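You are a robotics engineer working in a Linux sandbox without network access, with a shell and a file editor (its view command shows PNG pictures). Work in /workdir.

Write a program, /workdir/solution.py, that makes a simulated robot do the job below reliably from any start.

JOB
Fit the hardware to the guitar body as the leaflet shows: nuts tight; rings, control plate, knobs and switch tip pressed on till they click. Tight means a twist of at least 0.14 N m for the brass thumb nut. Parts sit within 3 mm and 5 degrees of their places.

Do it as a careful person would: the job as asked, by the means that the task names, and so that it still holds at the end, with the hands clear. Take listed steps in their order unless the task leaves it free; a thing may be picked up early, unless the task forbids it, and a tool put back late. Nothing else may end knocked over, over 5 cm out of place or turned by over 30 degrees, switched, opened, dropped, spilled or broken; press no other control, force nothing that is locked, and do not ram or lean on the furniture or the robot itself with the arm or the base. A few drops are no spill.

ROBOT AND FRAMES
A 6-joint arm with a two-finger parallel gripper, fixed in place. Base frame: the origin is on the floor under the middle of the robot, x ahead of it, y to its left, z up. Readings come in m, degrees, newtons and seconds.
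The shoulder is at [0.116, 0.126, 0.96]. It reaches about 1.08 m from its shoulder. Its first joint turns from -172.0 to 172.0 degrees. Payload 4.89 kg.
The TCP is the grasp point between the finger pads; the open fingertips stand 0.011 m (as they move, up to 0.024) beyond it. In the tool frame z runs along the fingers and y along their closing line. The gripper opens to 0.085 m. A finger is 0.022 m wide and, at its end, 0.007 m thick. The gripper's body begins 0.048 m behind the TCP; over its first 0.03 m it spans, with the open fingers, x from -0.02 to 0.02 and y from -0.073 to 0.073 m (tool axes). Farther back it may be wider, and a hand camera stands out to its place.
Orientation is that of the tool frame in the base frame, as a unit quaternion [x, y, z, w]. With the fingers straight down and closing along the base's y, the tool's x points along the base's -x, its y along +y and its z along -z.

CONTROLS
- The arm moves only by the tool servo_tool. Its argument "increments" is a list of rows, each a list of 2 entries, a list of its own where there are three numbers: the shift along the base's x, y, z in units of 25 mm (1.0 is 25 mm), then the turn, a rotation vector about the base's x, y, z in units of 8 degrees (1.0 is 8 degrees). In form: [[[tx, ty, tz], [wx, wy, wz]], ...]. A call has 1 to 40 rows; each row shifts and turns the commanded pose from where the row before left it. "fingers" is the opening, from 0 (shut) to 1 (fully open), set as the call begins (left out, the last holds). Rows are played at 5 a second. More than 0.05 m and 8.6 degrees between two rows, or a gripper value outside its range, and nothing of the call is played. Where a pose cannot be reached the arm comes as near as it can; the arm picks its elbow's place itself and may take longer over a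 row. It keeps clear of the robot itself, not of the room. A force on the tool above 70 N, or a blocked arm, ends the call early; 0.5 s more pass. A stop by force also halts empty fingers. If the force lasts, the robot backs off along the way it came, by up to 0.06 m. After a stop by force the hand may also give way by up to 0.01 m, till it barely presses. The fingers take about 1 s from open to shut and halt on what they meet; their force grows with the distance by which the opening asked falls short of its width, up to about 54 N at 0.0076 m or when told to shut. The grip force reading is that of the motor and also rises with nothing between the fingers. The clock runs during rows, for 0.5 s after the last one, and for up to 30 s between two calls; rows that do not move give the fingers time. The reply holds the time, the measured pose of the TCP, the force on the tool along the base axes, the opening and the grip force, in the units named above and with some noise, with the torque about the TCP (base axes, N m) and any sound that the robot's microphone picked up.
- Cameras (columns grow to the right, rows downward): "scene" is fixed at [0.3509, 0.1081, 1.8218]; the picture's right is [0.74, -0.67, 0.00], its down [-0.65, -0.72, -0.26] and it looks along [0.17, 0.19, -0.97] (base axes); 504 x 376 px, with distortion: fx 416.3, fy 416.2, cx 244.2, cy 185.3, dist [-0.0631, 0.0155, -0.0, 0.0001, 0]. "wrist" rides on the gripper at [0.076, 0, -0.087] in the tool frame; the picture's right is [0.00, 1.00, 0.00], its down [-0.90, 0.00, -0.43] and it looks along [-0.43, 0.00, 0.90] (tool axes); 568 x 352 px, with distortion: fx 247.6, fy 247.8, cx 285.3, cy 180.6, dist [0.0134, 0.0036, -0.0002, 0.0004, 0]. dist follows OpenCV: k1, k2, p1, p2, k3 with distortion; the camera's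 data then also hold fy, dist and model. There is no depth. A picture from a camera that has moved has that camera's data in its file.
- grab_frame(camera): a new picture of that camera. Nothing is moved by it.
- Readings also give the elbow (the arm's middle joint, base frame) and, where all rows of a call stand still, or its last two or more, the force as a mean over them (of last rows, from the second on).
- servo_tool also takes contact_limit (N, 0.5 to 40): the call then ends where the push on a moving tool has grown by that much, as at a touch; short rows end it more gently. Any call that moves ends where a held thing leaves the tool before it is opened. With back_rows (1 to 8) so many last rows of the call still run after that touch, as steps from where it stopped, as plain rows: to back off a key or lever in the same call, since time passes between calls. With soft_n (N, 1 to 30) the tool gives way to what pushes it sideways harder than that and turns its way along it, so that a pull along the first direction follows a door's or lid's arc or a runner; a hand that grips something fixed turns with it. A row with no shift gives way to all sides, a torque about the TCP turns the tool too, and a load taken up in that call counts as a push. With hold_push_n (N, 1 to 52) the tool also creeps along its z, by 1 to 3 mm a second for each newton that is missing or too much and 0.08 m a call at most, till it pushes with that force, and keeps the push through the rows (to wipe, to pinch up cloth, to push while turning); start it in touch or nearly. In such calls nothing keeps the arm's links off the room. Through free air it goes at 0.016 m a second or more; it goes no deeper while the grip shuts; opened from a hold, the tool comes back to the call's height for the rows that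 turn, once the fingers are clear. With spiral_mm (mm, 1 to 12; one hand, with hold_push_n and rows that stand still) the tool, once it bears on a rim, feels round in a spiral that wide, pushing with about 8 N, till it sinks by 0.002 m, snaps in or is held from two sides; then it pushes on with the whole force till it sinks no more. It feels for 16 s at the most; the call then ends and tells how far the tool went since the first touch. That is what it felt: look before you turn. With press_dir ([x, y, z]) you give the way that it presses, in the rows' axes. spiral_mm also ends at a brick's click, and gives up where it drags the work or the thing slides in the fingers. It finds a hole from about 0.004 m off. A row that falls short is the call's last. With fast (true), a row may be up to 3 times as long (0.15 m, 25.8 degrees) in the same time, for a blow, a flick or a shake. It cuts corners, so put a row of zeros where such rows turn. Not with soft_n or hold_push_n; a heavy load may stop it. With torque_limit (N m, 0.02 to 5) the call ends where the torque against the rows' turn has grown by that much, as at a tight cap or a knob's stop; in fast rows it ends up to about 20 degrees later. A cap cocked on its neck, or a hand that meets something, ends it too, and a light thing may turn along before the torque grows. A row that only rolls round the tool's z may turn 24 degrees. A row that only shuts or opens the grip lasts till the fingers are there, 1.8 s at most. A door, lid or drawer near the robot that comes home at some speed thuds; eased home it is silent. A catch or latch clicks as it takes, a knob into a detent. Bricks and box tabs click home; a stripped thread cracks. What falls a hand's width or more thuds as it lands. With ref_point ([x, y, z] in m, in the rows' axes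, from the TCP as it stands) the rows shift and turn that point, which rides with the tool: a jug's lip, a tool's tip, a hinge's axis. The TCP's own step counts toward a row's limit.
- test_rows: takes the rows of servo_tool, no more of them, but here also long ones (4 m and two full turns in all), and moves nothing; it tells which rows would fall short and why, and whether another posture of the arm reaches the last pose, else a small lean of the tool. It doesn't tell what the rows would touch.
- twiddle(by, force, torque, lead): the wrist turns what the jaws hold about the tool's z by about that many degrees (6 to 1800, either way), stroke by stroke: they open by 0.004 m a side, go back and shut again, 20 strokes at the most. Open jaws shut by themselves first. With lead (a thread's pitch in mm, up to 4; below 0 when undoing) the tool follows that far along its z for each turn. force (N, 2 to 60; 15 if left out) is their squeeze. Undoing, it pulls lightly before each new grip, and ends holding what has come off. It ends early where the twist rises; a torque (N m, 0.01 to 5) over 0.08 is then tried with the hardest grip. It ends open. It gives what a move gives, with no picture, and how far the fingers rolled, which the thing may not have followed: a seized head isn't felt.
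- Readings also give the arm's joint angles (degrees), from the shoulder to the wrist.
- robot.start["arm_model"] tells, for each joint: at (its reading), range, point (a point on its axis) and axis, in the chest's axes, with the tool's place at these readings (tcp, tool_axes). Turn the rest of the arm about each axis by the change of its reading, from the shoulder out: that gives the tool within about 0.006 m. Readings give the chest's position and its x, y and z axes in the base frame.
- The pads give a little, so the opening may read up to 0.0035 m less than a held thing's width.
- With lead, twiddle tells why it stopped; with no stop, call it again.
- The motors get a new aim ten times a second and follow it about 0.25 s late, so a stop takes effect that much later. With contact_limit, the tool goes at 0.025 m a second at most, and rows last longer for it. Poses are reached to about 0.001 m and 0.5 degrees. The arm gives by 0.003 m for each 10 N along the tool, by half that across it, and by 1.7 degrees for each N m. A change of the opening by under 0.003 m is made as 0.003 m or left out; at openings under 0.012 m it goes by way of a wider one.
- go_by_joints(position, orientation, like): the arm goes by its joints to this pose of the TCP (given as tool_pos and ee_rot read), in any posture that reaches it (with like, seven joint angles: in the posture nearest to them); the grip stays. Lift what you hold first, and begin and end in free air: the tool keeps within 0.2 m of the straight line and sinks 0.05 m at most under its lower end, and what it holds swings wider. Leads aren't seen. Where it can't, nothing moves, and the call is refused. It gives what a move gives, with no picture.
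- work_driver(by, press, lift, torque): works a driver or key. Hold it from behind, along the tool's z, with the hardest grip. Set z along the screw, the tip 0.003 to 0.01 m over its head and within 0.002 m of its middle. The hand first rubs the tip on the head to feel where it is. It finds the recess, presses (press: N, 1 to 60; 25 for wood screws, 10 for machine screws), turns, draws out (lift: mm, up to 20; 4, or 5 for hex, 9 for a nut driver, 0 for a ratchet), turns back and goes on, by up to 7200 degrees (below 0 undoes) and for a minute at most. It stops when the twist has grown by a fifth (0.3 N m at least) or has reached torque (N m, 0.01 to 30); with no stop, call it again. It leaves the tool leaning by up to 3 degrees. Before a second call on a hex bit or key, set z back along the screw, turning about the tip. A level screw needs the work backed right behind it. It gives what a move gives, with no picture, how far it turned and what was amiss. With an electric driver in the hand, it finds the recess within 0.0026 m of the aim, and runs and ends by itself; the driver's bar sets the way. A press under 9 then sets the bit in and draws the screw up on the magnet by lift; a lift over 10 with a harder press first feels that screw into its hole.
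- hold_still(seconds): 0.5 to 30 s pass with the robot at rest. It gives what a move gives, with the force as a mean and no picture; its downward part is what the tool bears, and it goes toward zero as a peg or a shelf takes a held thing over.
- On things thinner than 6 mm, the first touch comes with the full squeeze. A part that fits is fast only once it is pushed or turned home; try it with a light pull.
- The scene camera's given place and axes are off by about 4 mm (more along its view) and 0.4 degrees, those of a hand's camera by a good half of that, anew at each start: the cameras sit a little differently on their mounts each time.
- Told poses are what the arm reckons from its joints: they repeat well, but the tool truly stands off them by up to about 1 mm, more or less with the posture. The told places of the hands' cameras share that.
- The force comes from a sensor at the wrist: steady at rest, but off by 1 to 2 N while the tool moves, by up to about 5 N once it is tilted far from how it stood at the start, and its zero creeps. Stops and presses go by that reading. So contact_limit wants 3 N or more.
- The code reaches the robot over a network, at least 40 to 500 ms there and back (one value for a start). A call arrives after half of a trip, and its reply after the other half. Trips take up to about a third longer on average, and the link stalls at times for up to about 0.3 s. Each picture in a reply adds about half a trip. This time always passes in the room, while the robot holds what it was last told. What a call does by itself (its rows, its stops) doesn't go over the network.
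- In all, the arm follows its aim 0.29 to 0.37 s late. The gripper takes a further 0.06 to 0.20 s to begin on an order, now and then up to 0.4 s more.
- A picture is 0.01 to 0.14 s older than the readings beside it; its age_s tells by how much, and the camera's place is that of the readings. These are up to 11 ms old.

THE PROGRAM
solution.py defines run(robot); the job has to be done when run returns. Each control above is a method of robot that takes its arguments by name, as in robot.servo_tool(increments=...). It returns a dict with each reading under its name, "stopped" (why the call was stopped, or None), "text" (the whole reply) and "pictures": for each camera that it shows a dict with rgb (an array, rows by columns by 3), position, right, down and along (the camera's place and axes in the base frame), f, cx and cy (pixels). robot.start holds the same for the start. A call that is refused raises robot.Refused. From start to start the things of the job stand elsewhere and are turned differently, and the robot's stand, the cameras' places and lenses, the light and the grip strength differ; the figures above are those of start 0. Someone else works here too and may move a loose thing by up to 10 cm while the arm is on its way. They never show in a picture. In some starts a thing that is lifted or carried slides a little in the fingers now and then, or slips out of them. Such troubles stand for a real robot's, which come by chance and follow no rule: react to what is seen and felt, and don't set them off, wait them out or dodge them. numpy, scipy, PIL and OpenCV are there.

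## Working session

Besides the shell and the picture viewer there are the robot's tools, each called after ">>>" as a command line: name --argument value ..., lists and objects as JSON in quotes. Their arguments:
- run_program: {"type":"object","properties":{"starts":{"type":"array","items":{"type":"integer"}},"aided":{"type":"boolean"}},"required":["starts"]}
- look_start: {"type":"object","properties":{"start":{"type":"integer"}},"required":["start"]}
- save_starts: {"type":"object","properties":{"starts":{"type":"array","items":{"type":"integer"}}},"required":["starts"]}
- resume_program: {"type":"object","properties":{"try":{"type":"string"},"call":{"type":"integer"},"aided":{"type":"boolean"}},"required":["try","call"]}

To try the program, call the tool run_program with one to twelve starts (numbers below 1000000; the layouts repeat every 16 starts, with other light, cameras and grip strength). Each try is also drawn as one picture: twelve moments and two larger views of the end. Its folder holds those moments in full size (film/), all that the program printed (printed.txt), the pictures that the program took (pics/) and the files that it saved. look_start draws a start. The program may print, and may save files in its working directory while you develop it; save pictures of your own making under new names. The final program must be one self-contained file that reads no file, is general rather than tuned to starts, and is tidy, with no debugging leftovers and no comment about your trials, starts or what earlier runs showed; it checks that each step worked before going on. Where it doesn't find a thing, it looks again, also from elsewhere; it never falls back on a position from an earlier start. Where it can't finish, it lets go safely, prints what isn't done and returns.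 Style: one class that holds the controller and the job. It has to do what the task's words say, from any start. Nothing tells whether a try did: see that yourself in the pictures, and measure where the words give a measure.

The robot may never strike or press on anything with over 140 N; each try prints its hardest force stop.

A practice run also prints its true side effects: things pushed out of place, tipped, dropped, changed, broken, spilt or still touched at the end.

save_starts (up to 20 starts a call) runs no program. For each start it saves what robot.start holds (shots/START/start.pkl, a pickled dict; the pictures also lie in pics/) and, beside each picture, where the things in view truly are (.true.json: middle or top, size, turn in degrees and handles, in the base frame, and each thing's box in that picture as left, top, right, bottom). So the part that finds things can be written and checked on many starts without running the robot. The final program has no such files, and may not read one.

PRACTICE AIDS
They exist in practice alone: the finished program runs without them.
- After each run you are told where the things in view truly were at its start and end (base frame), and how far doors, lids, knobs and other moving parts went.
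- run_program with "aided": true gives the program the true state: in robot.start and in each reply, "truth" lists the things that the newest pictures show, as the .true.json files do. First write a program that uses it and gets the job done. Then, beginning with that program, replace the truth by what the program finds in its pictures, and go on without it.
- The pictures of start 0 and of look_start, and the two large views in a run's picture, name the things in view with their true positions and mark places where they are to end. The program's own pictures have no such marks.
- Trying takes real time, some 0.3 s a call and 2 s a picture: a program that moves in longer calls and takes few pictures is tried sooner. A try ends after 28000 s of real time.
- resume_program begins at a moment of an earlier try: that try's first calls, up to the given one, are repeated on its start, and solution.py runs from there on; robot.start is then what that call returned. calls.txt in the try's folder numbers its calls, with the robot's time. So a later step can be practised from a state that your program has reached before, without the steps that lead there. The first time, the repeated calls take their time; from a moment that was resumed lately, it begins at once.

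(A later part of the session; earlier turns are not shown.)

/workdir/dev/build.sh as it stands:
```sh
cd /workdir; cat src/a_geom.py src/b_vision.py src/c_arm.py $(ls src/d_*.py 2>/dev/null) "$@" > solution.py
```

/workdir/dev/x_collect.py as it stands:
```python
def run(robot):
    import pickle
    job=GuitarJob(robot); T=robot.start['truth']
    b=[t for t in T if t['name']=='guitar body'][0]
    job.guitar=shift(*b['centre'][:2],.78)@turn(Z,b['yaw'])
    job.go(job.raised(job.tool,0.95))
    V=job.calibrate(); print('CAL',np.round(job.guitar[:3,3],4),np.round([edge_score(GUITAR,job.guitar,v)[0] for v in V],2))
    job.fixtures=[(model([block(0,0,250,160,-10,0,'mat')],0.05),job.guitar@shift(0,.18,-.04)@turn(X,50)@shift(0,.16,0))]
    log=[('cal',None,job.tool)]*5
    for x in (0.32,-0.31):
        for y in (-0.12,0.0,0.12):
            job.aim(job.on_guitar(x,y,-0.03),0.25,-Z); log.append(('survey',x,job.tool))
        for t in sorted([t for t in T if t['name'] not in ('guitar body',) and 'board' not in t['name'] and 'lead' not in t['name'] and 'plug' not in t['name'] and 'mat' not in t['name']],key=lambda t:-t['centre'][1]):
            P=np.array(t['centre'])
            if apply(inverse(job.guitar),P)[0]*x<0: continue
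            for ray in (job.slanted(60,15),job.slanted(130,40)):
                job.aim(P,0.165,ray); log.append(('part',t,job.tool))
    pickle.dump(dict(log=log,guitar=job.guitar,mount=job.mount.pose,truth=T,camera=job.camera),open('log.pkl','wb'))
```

View /workdir/dev/a.png

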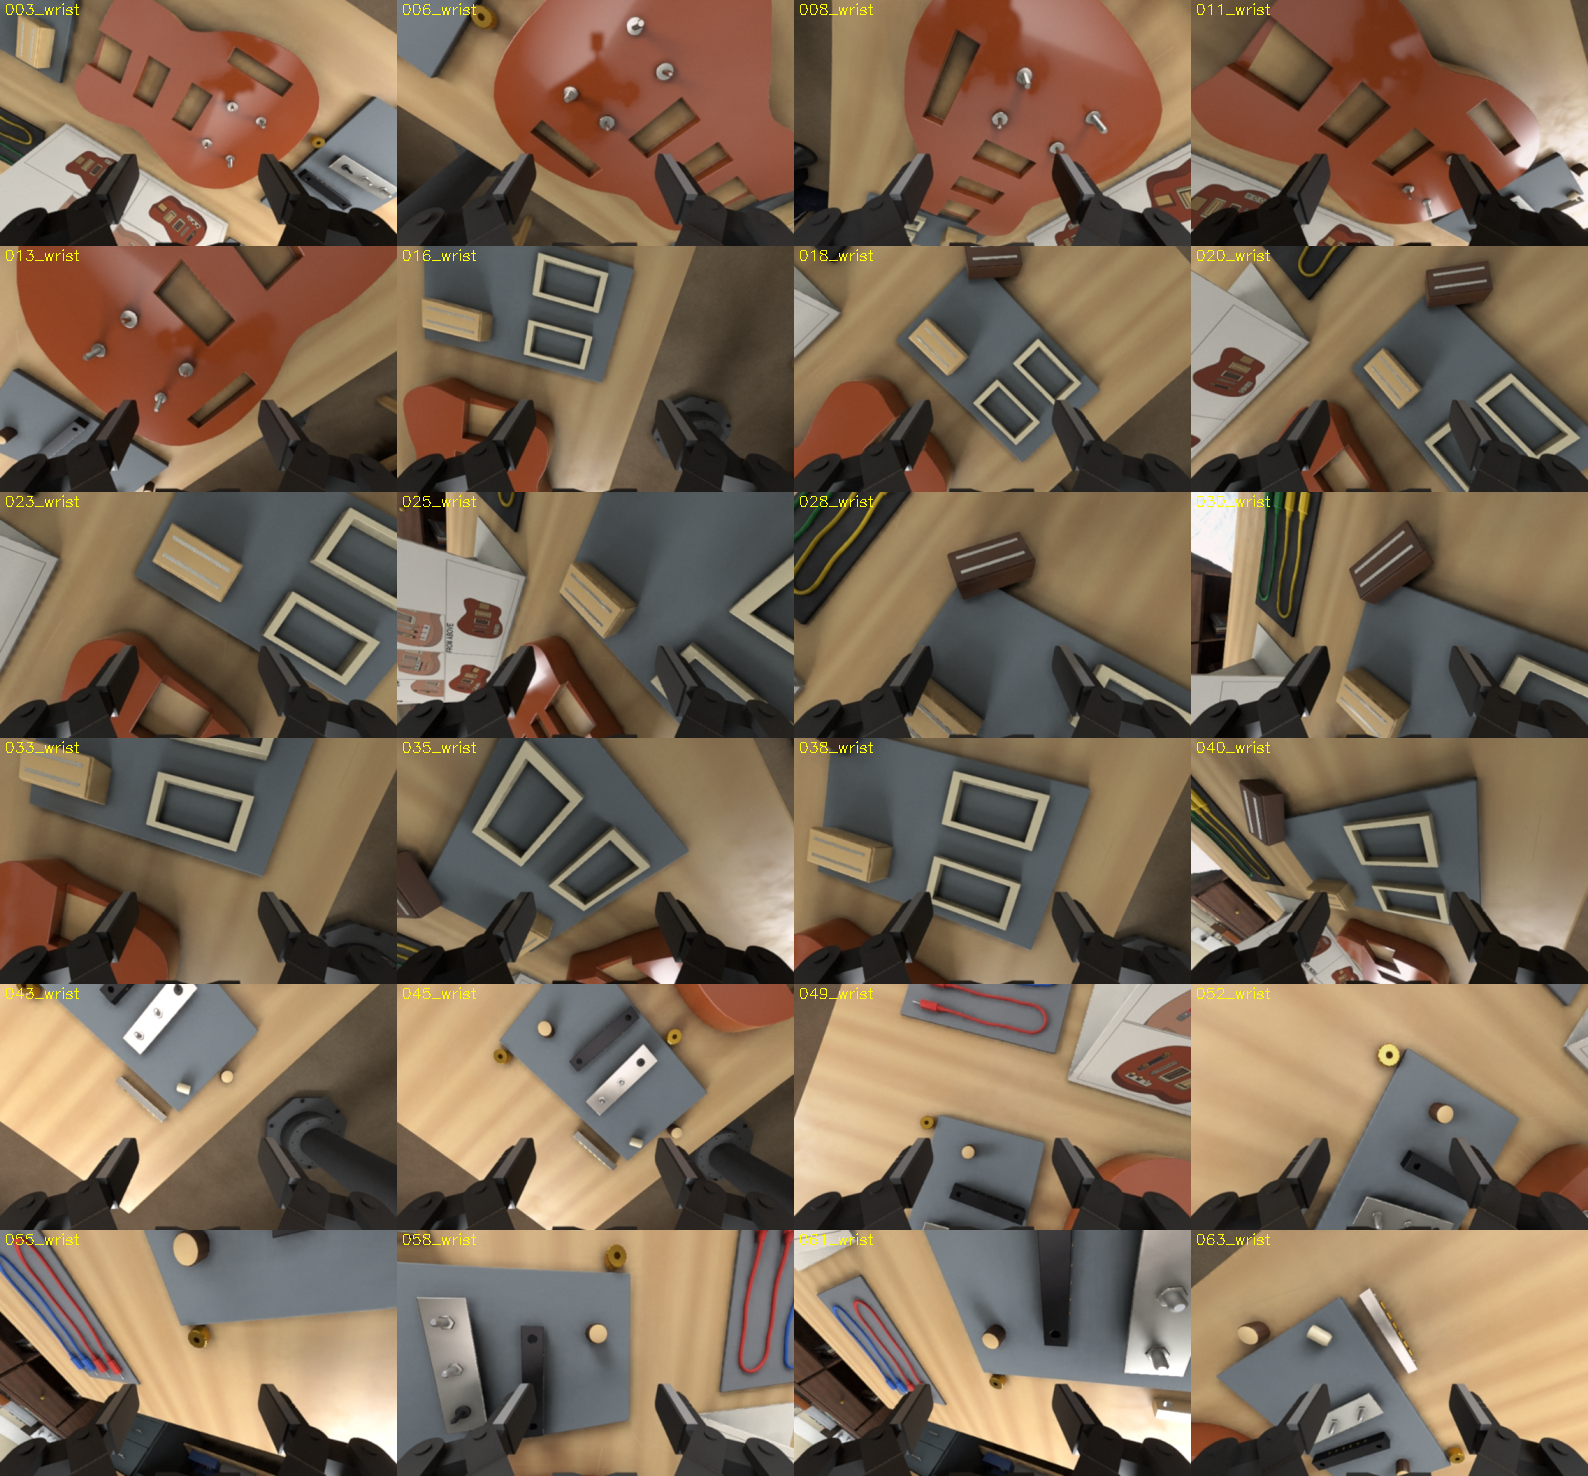

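>>> run_program --starts '[112,113,114,115,116,117,118,119]' --aided true

```text
start 112: the program crashed; ended at 36 s after 17 calls; force stops 0; side effects: none; picture: runs/009_start112/film.png
truly, at the start (base frame, m): guitar body middle [0.547, 0.335, 0.773], turned -37.0 degrees; maple pickup middle [0.674, 0.068, 0.762], turned 53.0 degrees; walnut pickup middle [0.885, 0.126, 0.762], turned -12.0 degrees; bridge middle [0.341, 0.653, 0.756], turned 85.0 degrees; tailpiece middle [0.383, 0.604, 0.755], turned -42.0 degrees; pickup ring middle [0.709, 0.118, 0.753], turned -129.0 degrees; pickup ring middle [0.784, 0.031, 0.753], turned 135.0 degrees; brass thumb nut middle [0.42, 0.534, 0.755], turned -129.0 degrees; brass thumb nut middle [0.422, 0.681, 0.746], turned 112.0 degrees; control plate middle [0.294, 0.527, 0.764], turned -25.0 degrees; wooden knob middle [0.417, 0.589, 0.757], turned 48.0 degrees; wooden knob middle [0.304, 0.415, 0.757], turned 32.0 degrees; switch tip middle [0.242, 0.444, 0.746], turned -76.0 degrees; pickup board middle [0.777, 0.095, 0.744], turned -42.0 degrees; guitar leaflet middle [0.781, 0.538, 0.873], turned -45.0 degrees
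truly, at the end (base frame, m): guitar body middle [0.547, 0.335, 0.773], turned -37.0 degrees; maple pickup middle [0.674, 0.068, 0.762], turned 53.0 degrees; walnut pickup middle [0.885, 0.126, 0.762], turned -12.0 degrees; bridge middle [0.341, 0.653, 0.756], turned 85.0 degrees; tailpiece middle [0.383, 0.604, 0.755], turned -42.0 degrees; pickup ring middle [0.709, 0.118, 0.753], turned -129.0 degrees; pickup ring middle [0.784, 0.031, 0.753], turned 135.0 degrees; brass thumb nut middle [0.42, 0.534, 0.755], turned -129.0 degrees; brass thumb nut middle [0.422, 0.681, 0.746], turned 112.0 degrees; control plate middle [0.294, 0.527, 0.764], turned -25.0 degrees; wooden knob middle [0.417, 0.589, 0.757], turned 48.0 degrees; wooden knob middle [0.304, 0.415, 0.757], turned 32.0 degrees; switch tip middle [0.242, 0.444, 0.746], turned -76.0 degrees; pickup board middle [0.777, 0.095, 0.744], turned -42.0 degrees; yellow patch lead middle [1.026, 0.305, 0.748]; guitar leaflet middle [0.781, 0.538, 0.873], turned -45.0 degrees
CAL [0.5467 0.3363 0.7799] [0.72 0.74 0.71 0.76 0.74]
Traceback (most recent call last):
  File "solution.py", line 651, in run
    job.aim(P,0.165,ray); log.append(('part',t,job.tool))
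    ~~~~~~~^^^^^^^^^^^^^
  File "solution.py", line 616, in aim
    raise RuntimeError("no place to look from")
RuntimeError: no place to look from

start 113: the program ran to its end; ended at 148 s after 71 calls; force stops 0; side effects: none; picture: runs/009_start113/film.png
truly, at the start (base frame, m): guitar body middle [0.588, 0.497, 0.773], turned -48.0 degrees; maple pickup middle [0.856, 0.356, 0.762], turned 40.0 degrees; walnut pickup middle [0.924, 0.28, 0.761], turned 178.0 degrees; bridge middle [0.37, 0.827, 0.754], turned 41.0 degrees; tailpiece middle [0.438, 0.764, 0.755], turned -52.0 degrees; pickup ring middle [0.742, 0.279, 0.753], turned -46.0 degrees; pickup ring middle [0.823, 0.221, 0.753], turned 65.0 degrees; brass thumb nut middle [0.452, 0.709, 0.755], turned -52.0 degrees; brass thumb nut middle [0.416, 0.847, 0.755], turned -177.0 degrees; control plate middle [0.383, 0.656, 0.764], turned 123.0 degrees; wooden knob middle [0.22, 0.697, 0.748], turned 4.0 degrees; wooden knob middle [0.319, 0.655, 0.757], turned 27.0 degrees; switch tip middle [0.281, 0.789, 0.746], turned -63.0 degrees; pickup board middle [0.809, 0.289, 0.744], turned -46.0 degrees
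truly, at the end (base frame, m): guitar body middle [0.588, 0.497, 0.773], turned -48.0 degrees; maple pickup middle [0.856, 0.356, 0.762], turned 40.0 degrees; walnut pickup middle [0.924, 0.28, 0.761], turned 178.0 degrees; bridge middle [0.37, 0.827, 0.754], turned 41.0 degrees; tailpiece middle [0.438, 0.764, 0.755], turned -52.0 degrees; pickup ring middle [0.742, 0.279, 0.753], turned -46.0 degrees; pickup ring middle [0.823, 0.221, 0.753], turned 65.0 degrees; brass thumb nut middle [0.452, 0.709, 0.755], turned -52.0 degrees; brass thumb nut middle [0.416, 0.847, 0.755], turned -177.0 degrees; control plate middle [0.383, 0.656, 0.764], turned 123.0 degrees; wooden knob middle [0.22, 0.697, 0.748], turned 4.0 degrees; wooden knob middle [0.319, 0.655, 0.757], turned 27.0 degrees; switch tip middle [0.281, 0.789, 0.746], turned -63.0 degrees; hardware board middle [0.385, 0.723, 0.744], turned -52.0 degrees; red patch lead middle [0.574, 0.97, 0.748]; red plug middle [0.484, 1.03, 0.751], turned 45.0 degrees
CAL [0.5893 0.498  0.7796] [0.75 0.73 0.71 0.73 0.75]

start 114: the program ran to its end; ended at 144 s after 71 calls; force stops 0; side effects: none; picture: runs/009_start114/film.png
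truly, at the start (base frame, m): guitar body middle [0.565, 0.473, 0.773], turned -42.0 degrees; maple pickup middle [0.822, 0.35, 0.762], turned -47.0 degrees; walnut pickup middle [0.95, 0.28, 0.757], turned -51.0 degrees; bridge middle [0.356, 0.803, 0.756], turned -112.0 degrees; tailpiece middle [0.395, 0.741, 0.755], turned -45.0 degrees; pickup ring middle [0.736, 0.292, 0.753], turned 95.0 degrees; pickup ring middle [0.815, 0.215, 0.753], turned 131.0 degrees; brass thumb nut middle [0.317, 0.704, 0.755], turned -45.0 degrees; brass thumb nut middle [0.431, 0.876, 0.746], turned -109.0 degrees; control plate middle [0.351, 0.624, 0.764], turned -36.0 degrees; wooden knob middle [0.24, 0.718, 0.748], turned 32.0 degrees; wooden knob middle [0.3, 0.777, 0.748], turned 47.0 degrees; switch tip middle [0.257, 0.622, 0.755], turned -148.0 degrees; hardware board middle [0.346, 0.693, 0.744], turned -45.0 degrees
truly, at the end (base frame, m): guitar body middle [0.565, 0.473, 0.773], turned -42.0 degrees; maple pickup middle [0.822, 0.35, 0.762], turned -47.0 degrees; walnut pickup middle [0.95, 0.28, 0.757], turned -51.0 degrees; bridge middle [0.356, 0.803, 0.756], turned -112.0 degrees; tailpiece middle [0.395, 0.741, 0.755], turned -45.0 degrees; brass thumb nut middle [0.317, 0.704, 0.755], turned -45.0 degrees; brass thumb nut middle [0.431, 0.876, 0.746], turned -109.0 degrees; control plate middle [0.351, 0.624, 0.764], turned -36.0 degrees; wooden knob middle [0.24, 0.718, 0.748], turned 32.0 degrees; wooden knob middle [0.3, 0.777, 0.748], turned 47.0 degrees; switch tip middle [0.257, 0.622, 0.755], turned -148.0 degrees; hardware board middle [0.346, 0.693, 0.744], turned -45.0 degrees; red plug middle [0.449, 0.995, 0.751], turned 45.0 degrees; red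 patch lead middle [0.538, 0.935, 0.748]
CAL [0.5674 0.4747 0.7795] [0.77 0.74 0.71 0.76 0.78]

start 115: the program ran to its end; ended at 161 s after 71 calls; force stops 0; side effects: none; picture: runs/009_start115/film.png
truly, at the start (base frame, m): guitar body middle [0.665, 0.501, 0.773], turned -45.0 degrees; maple pickup middle [0.866, 0.345, 0.762], turned 62.0 degrees; walnut pickup middle [0.94, 0.204, 0.762], turned -116.0 degrees; bridge middle [0.394, 0.792, 0.756], turned -39.0 degrees; tailpiece middle [0.45, 0.748, 0.755], turned -45.0 degrees; pickup ring middle [0.784, 0.238, 0.753], turned 150.0 degrees; pickup ring middle [0.85, 0.17, 0.753], turned 53.0 degrees; brass thumb nut middle [0.494, 0.641, 0.746], turned 115.0 degrees; brass thumb nut middle [0.542, 0.831, 0.746], turned -46.0 degrees; control plate middle [0.399, 0.645, 0.764], turned -57.0 degrees; wooden knob middle [0.499, 0.73, 0.757], turned -167.0 degrees; wooden knob middle [0.385, 0.542, 0.748], turned -99.0 degrees; switch tip middle [0.328, 0.601, 0.755], turned 117.0 degrees; hardware board middle [0.402, 0.699, 0.744], turned -45.0 degrees
truly, at the end (base frame, m): guitar body middle [0.665, 0.501, 0.773], turned -45.0 degrees; maple pickup middle [0.866, 0.345, 0.762], turned 62.0 degrees; walnut pickup middle [0.94, 0.204, 0.762], turned -116.0 degrees; bridge middle [0.394, 0.792, 0.756], turned -39.0 degrees; tailpiece middle [0.45, 0.748, 0.755], turned -45.0 degrees; pickup ring middle [0.784, 0.238, 0.753], turned 150.0 degrees; pickup ring middle [0.85, 0.17, 0.753], turned 53.0 degrees; brass thumb nut middle [0.494, 0.641, 0.746], turned 115.0 degrees; brass thumb nut middle [0.527, 0.93, 0.746], turned -41.0 degrees; control plate middle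 [0.399, 0.645, 0.764], turned -57.0 degrees; wooden knob middle [0.499, 0.73, 0.757], turned -167.0 degrees; wooden knob middle [0.385, 0.542, 0.748], turned -99.0 degrees; switch tip middle [0.328, 0.601, 0.755], turned 117.0 degrees; hardware board middle [0.402, 0.699, 0.744], turned -45.0 degrees
CAL [0.6673 0.5025 0.7794] [0.72 0.7  0.68 0.71 0.74]

start 116: the program ran to its end; ended at 145 s after 71 calls; force stops 0; side effects: none; picture: runs/009_start116/film.png
truly, at the start (base frame, m): guitar body middle [0.562, 0.471, 0.773], turned -47.0 degrees; maple pickup middle [0.774, 0.301, 0.762], turned -45.0 degrees; walnut pickup middle [0.862, 0.2, 0.76], turned -144.0 degrees; bridge middle [0.284, 0.751, 0.755], turned -12.0 degrees; tailpiece middle [0.359, 0.706, 0.755], turned -45.0 degrees; pickup ring middle [0.664, 0.223, 0.753], turned 27.0 degrees; pickup ring middle [0.787, 0.165, 0.753], turned 47.0 degrees; brass thumb nut middle [0.369, 0.583, 0.749], turned -140.0 degrees; brass thumb nut middle [0.454, 0.757, 0.746], turned 41.0 degrees; control plate middle [0.293, 0.64, 0.764], turned -45.0 degrees; wooden knob middle [0.192, 0.595, 0.757], turned 83.0 degrees; wooden knob middle [0.155, 0.647, 0.749], turned -132.0 degrees; switch tip middle [0.319, 0.534, 0.746], turned 104.0 degrees; hardware board middle [0.311, 0.658, 0.744], turned -45.0 degrees
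truly, at the end (base frame, m): guitar body middle [0.562, 0.471, 0.773], turned -47.0 degrees; maple pickup middle [0.774, 0.301, 0.762], turned -45.0 degrees; walnut pickup middle [0.862, 0.2, 0.76], turned -144.0 degrees; bridge middle [0.284, 0.751, 0.755], turned -12.0 degrees; tailpiece middle [0.359, 0.706, 0.755], turned -45.0 degrees; pickup ring middle [0.664, 0.223, 0.753], turned 27.0 degrees; pickup ring middle [0.787, 0.165, 0.753], turned 47.0 degrees; brass thumb nut middle [0.369, 0.583, 0.749], turned -140.0 degrees; brass thumb nut middle [0.454, 0.757, 0.746], turned 41.0 degrees; control plate middle [0.293, 0.64, 0.764], turned -45.0 degrees; wooden knob middle [0.192, 0.595, 0.757], turned 83.0 degrees; wooden knob middle [0.155, 0.647, 0.749], turned -132.0 degrees; switch tip middle [0.319, 0.534, 0.746], turned 104.0 degrees; hardware board middle [0.311, 0.658, 0.744], turned -45.0 degrees; red patch lead middle [0.503, 0.899, 0.748]; red plug middle [0.414, 0.959, 0.751], turned 45.0 degrees
CAL [0.5627 0.4723 0.781 ] [0.76 0.76 0.77 0.77 0.77]

start 117: the program ran to its end; ended at 141 s after 71 calls; force stops 0; side effects: none; picture: runs/009_start117/film.png
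truly, at the start (base frame, m): guitar body middle [0.579, 0.488, 0.773], turned -45.0 degrees; maple pickup middle [0.847, 0.317, 0.762], turned -18.0 degrees; walnut pickup middle [0.895, 0.236, 0.76], turned -110.0 degrees; bridge middle [0.301, 0.774, 0.747], turned 137.0 degrees; tailpiece middle [0.395, 0.741, 0.755], turned -45.0 degrees; pickup ring middle [0.701, 0.247, 0.753], turned -167.0 degrees; pickup ring middle [0.774, 0.187, 0.753], turned -45.0 degrees; brass thumb nut middle [0.414, 0.612, 0.746], turned 163.0 degrees; brass thumb nut middle [0.524, 0.741, 0.746], turned 161.0 degrees; control plate middle [0.329, 0.675, 0.764], turned -45.0 degrees; wooden knob middle [0.241, 0.601, 0.749], turned 122.0 degrees; wooden knob middle [0.221, 0.643, 0.757], turned -120.0 degrees; switch tip middle [0.237, 0.716, 0.746], turned 120.0 degrees; pickup board middle [0.785, 0.255, 0.744], turned -45.0 degrees
truly, at the end (base frame, m): guitar body middle [0.579, 0.488, 0.773], turned -45.0 degrees; maple pickup middle [0.847, 0.317, 0.762], turned -18.0 degrees; walnut pickup middle [0.895, 0.236, 0.76], turned -110.0 degrees; bridge middle [0.301, 0.774, 0.747], turned 137.0 degrees; tailpiece middle [0.395, 0.741, 0.755], turned -45.0 degrees; pickup ring middle [0.701, 0.247, 0.753], turned -167.0 degrees; pickup ring middle [0.774, 0.187, 0.753], turned -45.0 degrees; brass thumb nut middle [0.414, 0.612, 0.746], turned 163.0 degrees; brass thumb nut middle [0.524, 0.741, 0.746], turned 161.0 degrees; control plate middle [0.329, 0.675, 0.764], turned -45.0 degrees; wooden knob middle [0.241, 0.601, 0.749], turned 122.0 degrees; wooden knob middle [0.221, 0.643, 0.757], turned -120.0 degrees; switch tip middle [0.139, 0.697, 0.746], turned 107.0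 degrees; hardware board middle [0.346, 0.693, 0.744], turned -45.0 degrees
CAL [0.5805 0.4886 0.7801] [0.72 0.73 0.7  0.73 0.74]

start 118: the program ran to its end; ended at 129 s after 71 calls; force stops 0; side effects: none; picture: runs/009_start118/film.png
truly, at the start (base frame, m): guitar body middle [0.697, 0.406, 0.773], turned -41.0 degrees; maple pickup middle [0.964, 0.274, 0.762], turned 3.0 degrees; walnut pickup middle [1.021, 0.2, 0.762], turned -51.0 degrees; bridge middle [0.412, 0.687, 0.747], turned -68.0 degrees; tailpiece middle [0.536, 0.67, 0.755], turned -45.0 degrees; pickup ring middle [0.869, 0.181, 0.753], turned -51.0 degrees; pickup ring middle [0.947, 0.137, 0.753], turned -75.0 degrees; brass thumb nut middle [0.556, 0.617, 0.755], turned -45.0 degrees; brass thumb nut middle [0.494, 0.79, 0.746], turned -86.0 degrees; control plate middle [0.456, 0.582, 0.764], turned -132.0 degrees; wooden knob middle [0.393, 0.513, 0.748], turned 113.0 degrees; wooden knob middle [0.376, 0.597, 0.757], turned 124.0 degrees; switch tip middle [0.597, 0.635, 0.755], turned 171.0 degrees
truly, at the end (base frame, m): guitar body middle [0.697, 0.406, 0.773], turned -41.0 degrees; maple pickup middle [0.964, 0.274, 0.762], turned 3.0 degrees; walnut pickup middle [1.021, 0.2, 0.762], turned -51.0 degrees; bridge middle [0.412, 0.687, 0.747], turned -68.0 degrees; tailpiece middle [0.536, 0.67, 0.755], turned -45.0 degrees; pickup ring middle [0.869, 0.181, 0.753], turned -51.0 degrees; pickup ring middle [0.947, 0.137, 0.753], turned -75.0 degrees; brass thumb nut middle [0.556, 0.617, 0.755], turned -45.0 degrees; brass thumb nut middle [0.494, 0.79, 0.746], turned -86.0 degrees; control plate middle [0.456, 0.582, 0.764], turned -132.0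 degrees; wooden knob middle [0.393, 0.513, 0.748], turned 113.0 degrees; wooden knob middle [0.376, 0.597, 0.757], turned 124.0 degrees; switch tip middle [0.597, 0.635, 0.755], turned 171.0 degrees; hardware board middle [0.488, 0.622, 0.744], turned -45.0 degrees
CAL [0.6969 0.4065 0.7802] [0.71 0.74 0.72 0.72 0.75]

start 119: the program ran to its end; ended at 132 s after 71 calls; force stops 0; side effects: none; picture: runs/009_start119/film.png
truly, at the start (base frame, m): guitar body middle [0.541, 0.381, 0.773], turned -45.0 degrees; maple pickup middle [0.824, 0.251, 0.762], turned -75.0 degrees; walnut pickup middle [0.893, 0.207, 0.762], turned 103.0 degrees; bridge middle [0.365, 0.705, 0.756], turned -45.0 degrees; tailpiece middle [0.394, 0.67, 0.755], turned -45.0 degrees; pickup ring middle [0.699, 0.178, 0.753], turned 23.0 degrees; pickup ring middle [0.774, 0.117, 0.753], turned -45.0 degrees; brass thumb nut middle [0.317, 0.639, 0.755], turned -63.0 degrees; brass thumb nut middle [0.432, 0.774, 0.746], turned -145.0 degrees; control plate middle [0.332, 0.557, 0.764], turned -108.0 degrees; wooden knob middle [0.272, 0.494, 0.748], turned -150.0 degrees; wooden knob middle [0.242, 0.602, 0.757], turned -134.0 degrees; switch tip middle [0.343, 0.724, 0.755], turned 41.0 degrees; hardware board middle [0.346, 0.622, 0.744], turned -45.0 degrees
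truly, at the end (base frame, m): guitar body middle [0.541, 0.381, 0.773], turned -45.0 degrees; maple pickup middle [0.824, 0.251, 0.762], turned -75.0 degrees; bridge middle [0.365, 0.705, 0.756], turned -45.0 degrees; tailpiece middle [0.394, 0.67, 0.755], turned -45.0 degrees; pickup ring middle [0.699, 0.178, 0.753], turned 23.0 degrees; pickup ring middle [0.774, 0.117, 0.753], turned -45.0 degrees; brass thumb nut middle [0.317, 0.639, 0.755], turned -63.0 degrees; brass thumb nut middle [0.432, 0.774, 0.746], turned -145.0 degrees; control plate middle [0.332, 0.557, 0.764], turned -108.0 degrees; wooden knob middle [0.272, 0.494, 0.748], turned -150.0 degrees; wooden knob middle [0.242, 0.602, 0.757], turned -134.0 degrees; switch tip middle [0.343, 0.724, 0.755], turned 41.0 degrees; hardware board middle [0.346, 0.622, 0.744], turned -45.0 degrees
CAL [0.5414 0.3824 0.7789] [0.71 0.72 0.71 0.69 0.7 ]
```

```bash
cd /workdir; sed -i "s/and 'mat' not in t\['name'\]/and 'mat' not in t['name'] and 'leaflet' not in t['name']/" dev/x_collect.py; bash dev/build.sh dev/x_collect.py
```

```text
(no output)
```

>>> run_program --starts '[112,121,122,123,124,125,126,127]' --aided true

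```text
start 112: the program ran to its end; ended at 136 s after 71 calls; force stops 0; side effects: none; picture: runs/010_start112/film.png
truly, at the start (base frame, m): guitar body middle [0.547, 0.335, 0.773], turned -37.0 degrees; maple pickup middle [0.674, 0.068, 0.762], turned 53.0 degrees; walnut pickup middle [0.885, 0.126, 0.762], turned -12.0 degrees; bridge middle [0.341, 0.653, 0.756], turned 85.0 degrees; tailpiece middle [0.383, 0.604, 0.755], turned -42.0 degrees; pickup ring middle [0.709, 0.118, 0.753], turned -129.0 degrees; pickup ring middle [0.784, 0.031, 0.753], turned 135.0 degrees; brass thumb nut middle [0.42, 0.534, 0.755], turned -129.0 degrees; brass thumb nut middle [0.422, 0.681, 0.746], turned 112.0 degrees; control plate middle [0.294, 0.527, 0.764], turned -25.0 degrees; wooden knob middle [0.417, 0.589, 0.757], turned 48.0 degrees; wooden knob middle [0.304, 0.415, 0.757], turned 32.0 degrees; switch tip middle [0.242, 0.444, 0.746], turned -76.0 degrees; pickup board middle [0.777, 0.095, 0.744], turned -42.0 degrees; guitar leaflet middle [0.781, 0.538, 0.873], turned -45.0 degrees
truly, at the end (base frame, m): guitar body middle [0.547, 0.335, 0.773], turned -37.0 degrees; maple pickup middle [0.674, 0.068, 0.762], turned 53.0 degrees; walnut pickup middle [0.885, 0.126, 0.762], turned -12.0 degrees; bridge middle [0.341, 0.653, 0.756], turned 85.0 degrees; tailpiece middle [0.383, 0.604, 0.755], turned -42.0 degrees; pickup ring middle [0.709, 0.118, 0.753], turned -129.0 degrees; pickup ring middle [0.784, 0.031, 0.753], turned 135.0 degrees; brass thumb nut middle [0.42, 0.534, 0.755], turned -129.0 degrees; brass thumb nut middle [0.501, 0.665, 0.746], turned 111.0 degrees; control plate middle [0.294, 0.527,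 0.764], turned -25.0 degrees; wooden knob middle [0.417, 0.589, 0.757], turned 48.0 degrees; wooden knob middle [0.304, 0.415, 0.757], turned 32.0 degrees; switch tip middle [0.242, 0.444, 0.746], turned -76.0 degrees; hardware board middle [0.338, 0.554, 0.744], turned -42.0 degrees
CAL [0.5467 0.3363 0.7801] [0.73 0.74 0.7  0.75 0.75]

start 121: the program ran to its end; ended at 145 s after 71 calls; force stops 0; side effects: none; picture: runs/010_start121/film.png
truly, at the start (base frame, m): guitar body middle [0.615, 0.523, 0.773], turned -45.0 degrees; maple pickup middle [0.829, 0.391, 0.762], turned -42.0 degrees; walnut pickup middle [0.981, 0.32, 0.753], turned 156.0 degrees; bridge middle [0.392, 0.838, 0.756], turned -127.0 degrees; tailpiece middle [0.43, 0.776, 0.755], turned -45.0 degrees; pickup ring middle [0.741, 0.295, 0.753], turned -42.0 degrees; pickup ring middle [0.801, 0.241, 0.753], turned -42.0 degrees; brass thumb nut middle [0.477, 0.675, 0.746], turned 46.0 degrees; brass thumb nut middle [0.535, 0.771, 0.748], turned -20.0 degrees; control plate middle [0.364, 0.711, 0.764], turned -45.0 degrees; wooden knob middle [0.284, 0.764, 0.748], turned 93.0 degrees; wooden knob middle [0.364, 0.576, 0.748], turned 107.0 degrees; switch tip middle [0.342, 0.79, 0.755], turned 144.0 degrees
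truly, at the end (base frame, m): guitar body middle [0.615, 0.523, 0.773], turned -45.0 degrees; maple pickup middle [0.829, 0.391, 0.762], turned -42.0 degrees; walnut pickup middle [0.981, 0.32, 0.753], turned 156.0 degrees; bridge middle [0.392, 0.838, 0.756], turned -127.0 degrees; tailpiece middle [0.43, 0.776, 0.755], turned -45.0 degrees; pickup ring middle [0.741, 0.295, 0.753], turned -42.0 degrees; pickup ring middle [0.801, 0.241, 0.753], turned -42.0 degrees; brass thumb nut middle [0.477, 0.675, 0.746], turned 46.0 degrees; brass thumb nut middle [0.535, 0.771, 0.748], turned -20.0 degrees; control plate middle [0.364, 0.711, 0.764], turned -45.0 degrees; wooden knob middle [0.284, 0.764, 0.748], turned 93.0 degrees; wooden knob middle [0.364, 0.576, 0.748], turned 107.0 degrees; switch tip middle [0.342, 0.79, 0.755], turned 144.0 degrees; hardware board middle [0.382, 0.728, 0.744], turned -45.0 degrees
CAL [0.6147 0.5251 0.7792] [0.75 0.77 0.71 0.71 0.76]

start 122: the program ran to its end; ended at 134 s after 71 calls; force stops 0; side effects: none; picture: runs/010_start122/film.png
truly, at the start (base frame, m): guitar body middle [0.685, 0.453, 0.773], turned -45.0 degrees; maple pickup middle [0.928, 0.298, 0.762], turned 50.0 degrees; walnut pickup middle [0.873, 0.074, 0.762], turned -135.0 degrees; bridge middle [0.452, 0.757, 0.756], turned -99.0 degrees; tailpiece middle [0.5, 0.706, 0.755], turned -45.0 degrees; pickup ring middle [0.805, 0.218, 0.753], turned 149.0 degrees; pickup ring middle [0.921, 0.166, 0.753], turned -142.0 degrees; brass thumb nut middle [0.531, 0.596, 0.746], turned -111.0 degrees; brass thumb nut middle [0.493, 0.82, 0.749], turned -42.0 degrees; control plate middle [0.435, 0.64, 0.764], turned -45.0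 degrees; wooden knob middle [0.31, 0.596, 0.748], turned -109.0 degrees; wooden knob middle [0.377, 0.572, 0.757], turned 55.0 degrees; switch tip middle [0.416, 0.531, 0.755], turned 114.0 degrees
truly, at the end (base frame, m): guitar body middle [0.685, 0.453, 0.773], turned -45.0 degrees; maple pickup middle [0.928, 0.298, 0.762], turned 50.0 degrees; walnut pickup middle [0.873, 0.074, 0.762], turned -135.0 degrees; bridge middle [0.452, 0.757, 0.756], turned -99.0 degrees; tailpiece middle [0.5, 0.706, 0.755], turned -45.0 degrees; pickup ring middle [0.805, 0.218, 0.753], turned 149.0 degrees; pickup ring middle [0.921, 0.166, 0.753], turned -142.0 degrees; brass thumb nut middle [0.531, 0.596, 0.746], turned -111.0 degrees; brass thumb nut middle [0.493, 0.82, 0.749], turned -42.0 degrees; control plate middle [0.435, 0.64, 0.764], turned -45.0 degrees; wooden knob middle [0.31, 0.596, 0.748], turned -109.0 degrees; wooden knob middle [0.377, 0.572, 0.757], turned 55.0 degrees; switch tip middle [0.416, 0.531, 0.755], turned 114.0 degrees; hardware board middle [0.452, 0.658, 0.744], turned -45.0 degrees
CAL [0.6869 0.4533 0.7791] [0.72 0.72 0.69 0.7  0.74]

start 123: the program ran to its end; ended at 137 s after 71 calls; force stops 0; side effects: none; picture: runs/010_start123/film.png
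truly, at the start (base frame, m): guitar body middle [0.685, 0.453, 0.773], turned -45.0 degrees; maple pickup middle [0.935, 0.3, 0.762], turned 110.0 degrees; walnut pickup middle [1.002, 0.206, 0.76], turned -67.0 degrees; bridge middle [0.471, 0.74, 0.756], turned -45.0 degrees; tailpiece middle [0.539, 0.6, 0.746], turned 143.0 degrees; pickup ring middle [0.835, 0.206, 0.753], turned -38.0 degrees; pickup ring middle [0.901, 0.148, 0.753], turned -66.0 degrees; brass thumb nut middle [0.502, 0.632, 0.755], turned 0.0 degrees; brass thumb nut middle [0.508, 0.838, 0.746], turned -4.0 degrees; control plate middle [0.435, 0.64, 0.764], turned -45.0 degrees; wooden knob middle [0.393, 0.545, 0.757], turned -121.0 degrees; wooden knob middle [0.406, 0.743, 0.748], turned -158.0 degrees; switch tip middle [0.558, 0.684, 0.755], turned -19.0 degrees
truly, at the end (base frame, m): guitar body middle [0.685, 0.453, 0.773], turned -45.0 degrees; maple pickup middle [0.935, 0.3, 0.762], turned 110.0 degrees; walnut pickup middle [1.002, 0.206, 0.76], turned -67.0 degrees; bridge middle [0.471, 0.74, 0.756], turned -45.0 degrees; tailpiece middle [0.539, 0.6, 0.746], turned 143.0 degrees; pickup ring middle [0.871, 0.229, 0.753], turned -38.0 degrees; pickup ring middle [0.901, 0.148, 0.753], turned -66.0 degrees; brass thumb nut middle [0.502, 0.632, 0.755], turned 0.0 degrees; brass thumb nut middle [0.508, 0.838, 0.746], turned -4.0 degrees; control plate middle [0.435, 0.64, 0.764], turned -45.0 degrees; wooden knob middle [0.393, 0.545, 0.757], turned -121.0 degrees; wooden knob middle [0.406, 0.743, 0.748], turned -158.0 degrees; switch tip middle [0.558, 0.684, 0.755], turned -19.0 degrees; hardware board middle [0.452, 0.658, 0.744], turned -45.0 degrees; red patch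 lead middle [0.644, 0.899, 0.748]
CAL [0.6857 0.454  0.7802] [0.69 0.69 0.66 0.68 0.66]

start 124: the program ran to its end; ended at 134 s after 71 calls; force stops 0; side effects: none; picture: runs/010_start124/film.png
truly, at the start (base frame, m): guitar body middle [0.578, 0.361, 0.773], turned -48.0 degrees; maple pickup middle [0.827, 0.269, 0.762], turned -147.0 degrees; walnut pickup middle [0.975, 0.191, 0.758], turned 30.0 degrees; bridge middle [0.361, 0.679, 0.756], turned -53.0 degrees; tailpiece middle [0.426, 0.632, 0.755], turned -48.0 degrees; pickup ring middle [0.772, 0.149, 0.753], turned -30.0 degrees; pickup ring middle [0.862, 0.138, 0.753], turned 139.0 degrees; brass thumb nut middle [0.396, 0.649, 0.755], turned 42.0 degrees; brass thumb nut middle [0.515, 0.682, 0.746], turned 2.0 degrees; control plate middle [0.357, 0.57, 0.764], turned -48.0 degrees; wooden knob middle [0.276, 0.594, 0.757], turned -32.0 degrees; wooden knob middle [0.306, 0.63, 0.757], turned -69.0 degrees; switch tip middle [0.343, 0.428, 0.746], turned -98.0 degrees; hardware board middle [0.376, 0.586, 0.744], turned -48.0 degrees; pickup board middle [0.835, 0.176, 0.744], turned -30.0 degrees; guitar leaflet middle [0.82, 0.587, 0.873], turned -40.0 degrees
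truly, at the end (base frame, m): guitar body middle [0.578, 0.361, 0.773], turned -48.0 degrees; maple pickup middle [0.827, 0.269, 0.762], turned -147.0 degrees; walnut pickup middle [0.975, 0.191, 0.758], turned 30.0 degrees; bridge middle [0.361, 0.679, 0.756], turned -53.0 degrees; tailpiece middle [0.426, 0.632, 0.755], turned -48.0 degrees; pickup ring middle [0.772, 0.149, 0.753], turned -30.0 degrees; pickup ring middle [0.862, 0.138, 0.753], turned 139.0 degrees; brass thumb nut middle [0.396, 0.649, 0.755], turned 42.0 degrees; brass thumb nut middle [0.515, 0.682, 0.746], turned 2.0 degrees; control plate middle [0.357, 0.57, 0.764], turned -48.0 degrees; wooden knob middle [0.276, 0.594, 0.757], turned -32.0 degrees; wooden knob middle [0.306, 0.63, 0.757], turned -69.0 degrees; switch tip middle [0.343, 0.428, 0.746], turned -98.0 degrees; hardware board middle [0.376, 0.586, 0.744], turned -48.0 degrees
CAL [0.5779 0.362  0.7796] [0.73 0.71 0.71 0.75 0.76]

start 125: the program ran to its end; ended at 162 s after 71 calls; force stops 0; side effects: none; picture: runs/010_start125/film.png
truly, at the start (base frame, m): guitar body middle [0.63, 0.397, 0.773], turned -45.0 degrees; maple pickup middle [0.88, 0.219, 0.762], turned -47.0 degrees; walnut pickup middle [0.972, 0.178, 0.761], turned 78.0 degrees; bridge middle [0.475, 0.608, 0.756], turned 33.0 degrees; tailpiece middle [0.419, 0.647, 0.755], turned -45.0 degrees; pickup ring middle [0.735, 0.154, 0.753], turned 42.0 degrees; pickup ring middle [0.81, 0.081, 0.753], turned -45.0 degrees; brass thumb nut middle [0.413, 0.488, 0.746], turned 64.0 degrees; brass thumb nut middle [0.541, 0.66, 0.746], turned -168.0 degrees; control plate middle [0.353, 0.581, 0.764], turned -45.0 degrees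; wooden knob middle [0.371, 0.456, 0.748], turned 66.0 degrees; wooden knob middle [0.294, 0.47, 0.748], turned 109.0 degrees; switch tip middle [0.26, 0.53, 0.755], turned -81.0 degrees
truly, at the end (base frame, m): guitar body middle [0.63, 0.397, 0.773], turned -45.0 degrees; maple pickup middle [0.88, 0.219, 0.762], turned -47.0 degrees; walnut pickup middle [0.972, 0.178, 0.761], turned 78.0 degrees; bridge middle [0.475, 0.608, 0.756], turned 33.0 degrees; tailpiece middle [0.419, 0.647, 0.755], turned -45.0 degrees; pickup ring middle [0.735, 0.154, 0.753], turned 42.0 degrees; pickup ring middle [0.81, 0.081, 0.753], turned -45.0 degrees; brass thumb nut middle [0.413, 0.488, 0.746], turned 64.0 degrees; brass thumb nut middle [0.541, 0.66, 0.746], turned -168.0 degrees; control plate middle [0.353, 0.581, 0.764], turned -45.0 degrees; wooden knob middle [0.371, 0.456, 0.748], turned 66.0 degrees; wooden knob middle [0.294, 0.47, 0.748], turned 109.0 degrees; switch tip middle [0.26, 0.53, 0.755], turned -81.0 degrees; hardware board middle [0.371, 0.599, 0.744], turned -45.0 degrees; red patch lead middle [0.574, 0.829, 0.748]
CAL [0.6319 0.3978 0.7806] [0.74 0.74 0.71 0.71 0.74]

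start 126: the program ran to its end; ended at 145 s after 71 calls; force stops 0; side effects: none; picture: runs/010_start126/film.png
truly, at the start (base frame, m): guitar body middle [0.615, 0.452, 0.773], turned -45.0 degrees; maple pickup middle [0.842, 0.319, 0.762], turned -47.0 degrees; walnut pickup middle [0.928, 0.217, 0.76], turned -143.0 degrees; bridge middle [0.401, 0.74, 0.756], turned -45.0 degrees; tailpiece middle [0.43, 0.706, 0.755], turned -45.0 degrees; pickup ring middle [0.77, 0.245, 0.753], turned -27.0 degrees; pickup ring middle [0.802, 0.171, 0.753], turned -47.0 degrees; brass thumb nut middle [0.481, 0.608, 0.746], turned 134.0 degrees; brass thumb nut middle [0.535, 0.704, 0.746], turned -41.0 degrees; control plate middle [0.423, 0.611, 0.764], turned 46.0 degrees; wooden knob middle [0.296, 0.58, 0.757], turned -165.0 degrees; wooden knob middle [0.34, 0.75, 0.749], turned 46.0 degrees; switch tip middle [0.249, 0.609, 0.755], turned -157.0 degrees; pickup board middle [0.814, 0.238, 0.744], turned -47.0 degrees
truly, at the end (base frame, m): guitar body middle [0.615, 0.452, 0.773], turned -45.0 degrees; maple pickup middle [0.842, 0.319, 0.762], turned -47.0 degrees; walnut pickup middle [0.928, 0.217, 0.76], turned -143.0 degrees; bridge middle [0.401, 0.74, 0.756], turned -45.0 degrees; tailpiece middle [0.43, 0.706, 0.755], turned -45.0 degrees; pickup ring middle [0.77, 0.245, 0.753], turned -27.0 degrees; pickup ring middle [0.802, 0.171, 0.753], turned -47.0 degrees; brass thumb nut middle [0.481, 0.608, 0.746], turned 134.0 degrees; brass thumb nut middle [0.535, 0.704, 0.746], turned -41.0 degrees; control plate middle [0.423, 0.611, 0.764], turned 46.0 degrees; wooden knob middle [0.296, 0.58, 0.757], turned -165.0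 degrees; wooden knob middle [0.34, 0.75, 0.749], turned 46.0 degrees; switch tip middle [0.249, 0.609, 0.755], turned -157.0 degrees; hardware board middle [0.382, 0.658, 0.744], turned -45.0 degrees; red patch lead middle [0.574, 0.899, 0.748]; red plug middle [0.484, 0.959, 0.751], turned 45.0 degrees
CAL [0.6168 0.4532 0.7802] [0.75 0.77 0.75 0.76 0.78]

start 127: the program ran to its end; ended at 133 s after 71 calls; force stops 0; side effects: none; picture: runs/010_start127/film.png
truly, at the start (base frame, m): guitar body middle [0.589, 0.441, 0.773], turned -45.0 degrees; maple pickup middle [0.848, 0.24, 0.762], turned 139.0 degrees; walnut pickup middle [0.867, 0.149, 0.762], turned -136.0 degrees; bridge middle [0.366, 0.705, 0.756], turned -45.0 degrees; tailpiece middle [0.395, 0.67, 0.755], turned -45.0 degrees; pickup ring middle [0.717, 0.169, 0.753], turned -52.0 degrees; pickup ring middle [0.766, 0.106, 0.753], turned -52.0 degrees; brass thumb nut middle [0.445, 0.616, 0.755], turned -176.0 degrees; brass thumb nut middle [0.462, 0.752, 0.746], turned -22.0 degrees; control plate middle [0.329, 0.605, 0.764], turned -45.0 degrees; wooden knob middle [0.252, 0.515, 0.748], turned -5.0 degrees; wooden knob middle [0.322, 0.539, 0.757], turned 113.0 degrees; switch tip middle [0.332, 0.477, 0.746], turned -153.0 degrees; hardware board middle [0.346, 0.622, 0.744], turned -45.0 degrees
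truly, at the end (base frame, m): guitar body middle [0.589, 0.441, 0.773], turned -45.0 degrees; maple pickup middle [0.848, 0.24, 0.762], turned 139.0 degrees; walnut pickup middle [0.867, 0.149, 0.762], turned -136.0 degrees; bridge middle [0.366, 0.705, 0.756], turned -45.0 degrees; tailpiece middle [0.395, 0.67, 0.755], turned -45.0 degrees; pickup ring middle [0.717, 0.169, 0.753], turned -52.0 degrees; pickup ring middle [0.766, 0.106, 0.753], turned -52.0 degrees; brass thumb nut middle [0.445, 0.616, 0.755], turned -176.0 degrees; brass thumb nut middle [0.462, 0.752, 0.746], turned -22.0 degrees; control plate middle [0.329, 0.605, 0.764], turned -45.0 degrees; wooden knob middle [0.252, 0.515, 0.748], turned -5.0 degrees; wooden knob middle [0.322, 0.539, 0.757], turned 113.0 degrees; switch tip middle [0.332, 0.477, 0.746], turned -153.0 degrees; hardware board middle [0.346, 0.622, 0.744], turned -45.0 degrees
CAL [0.5903 0.4424 0.7791] [0.75 0.77 0.75 0.77 0.77]
```

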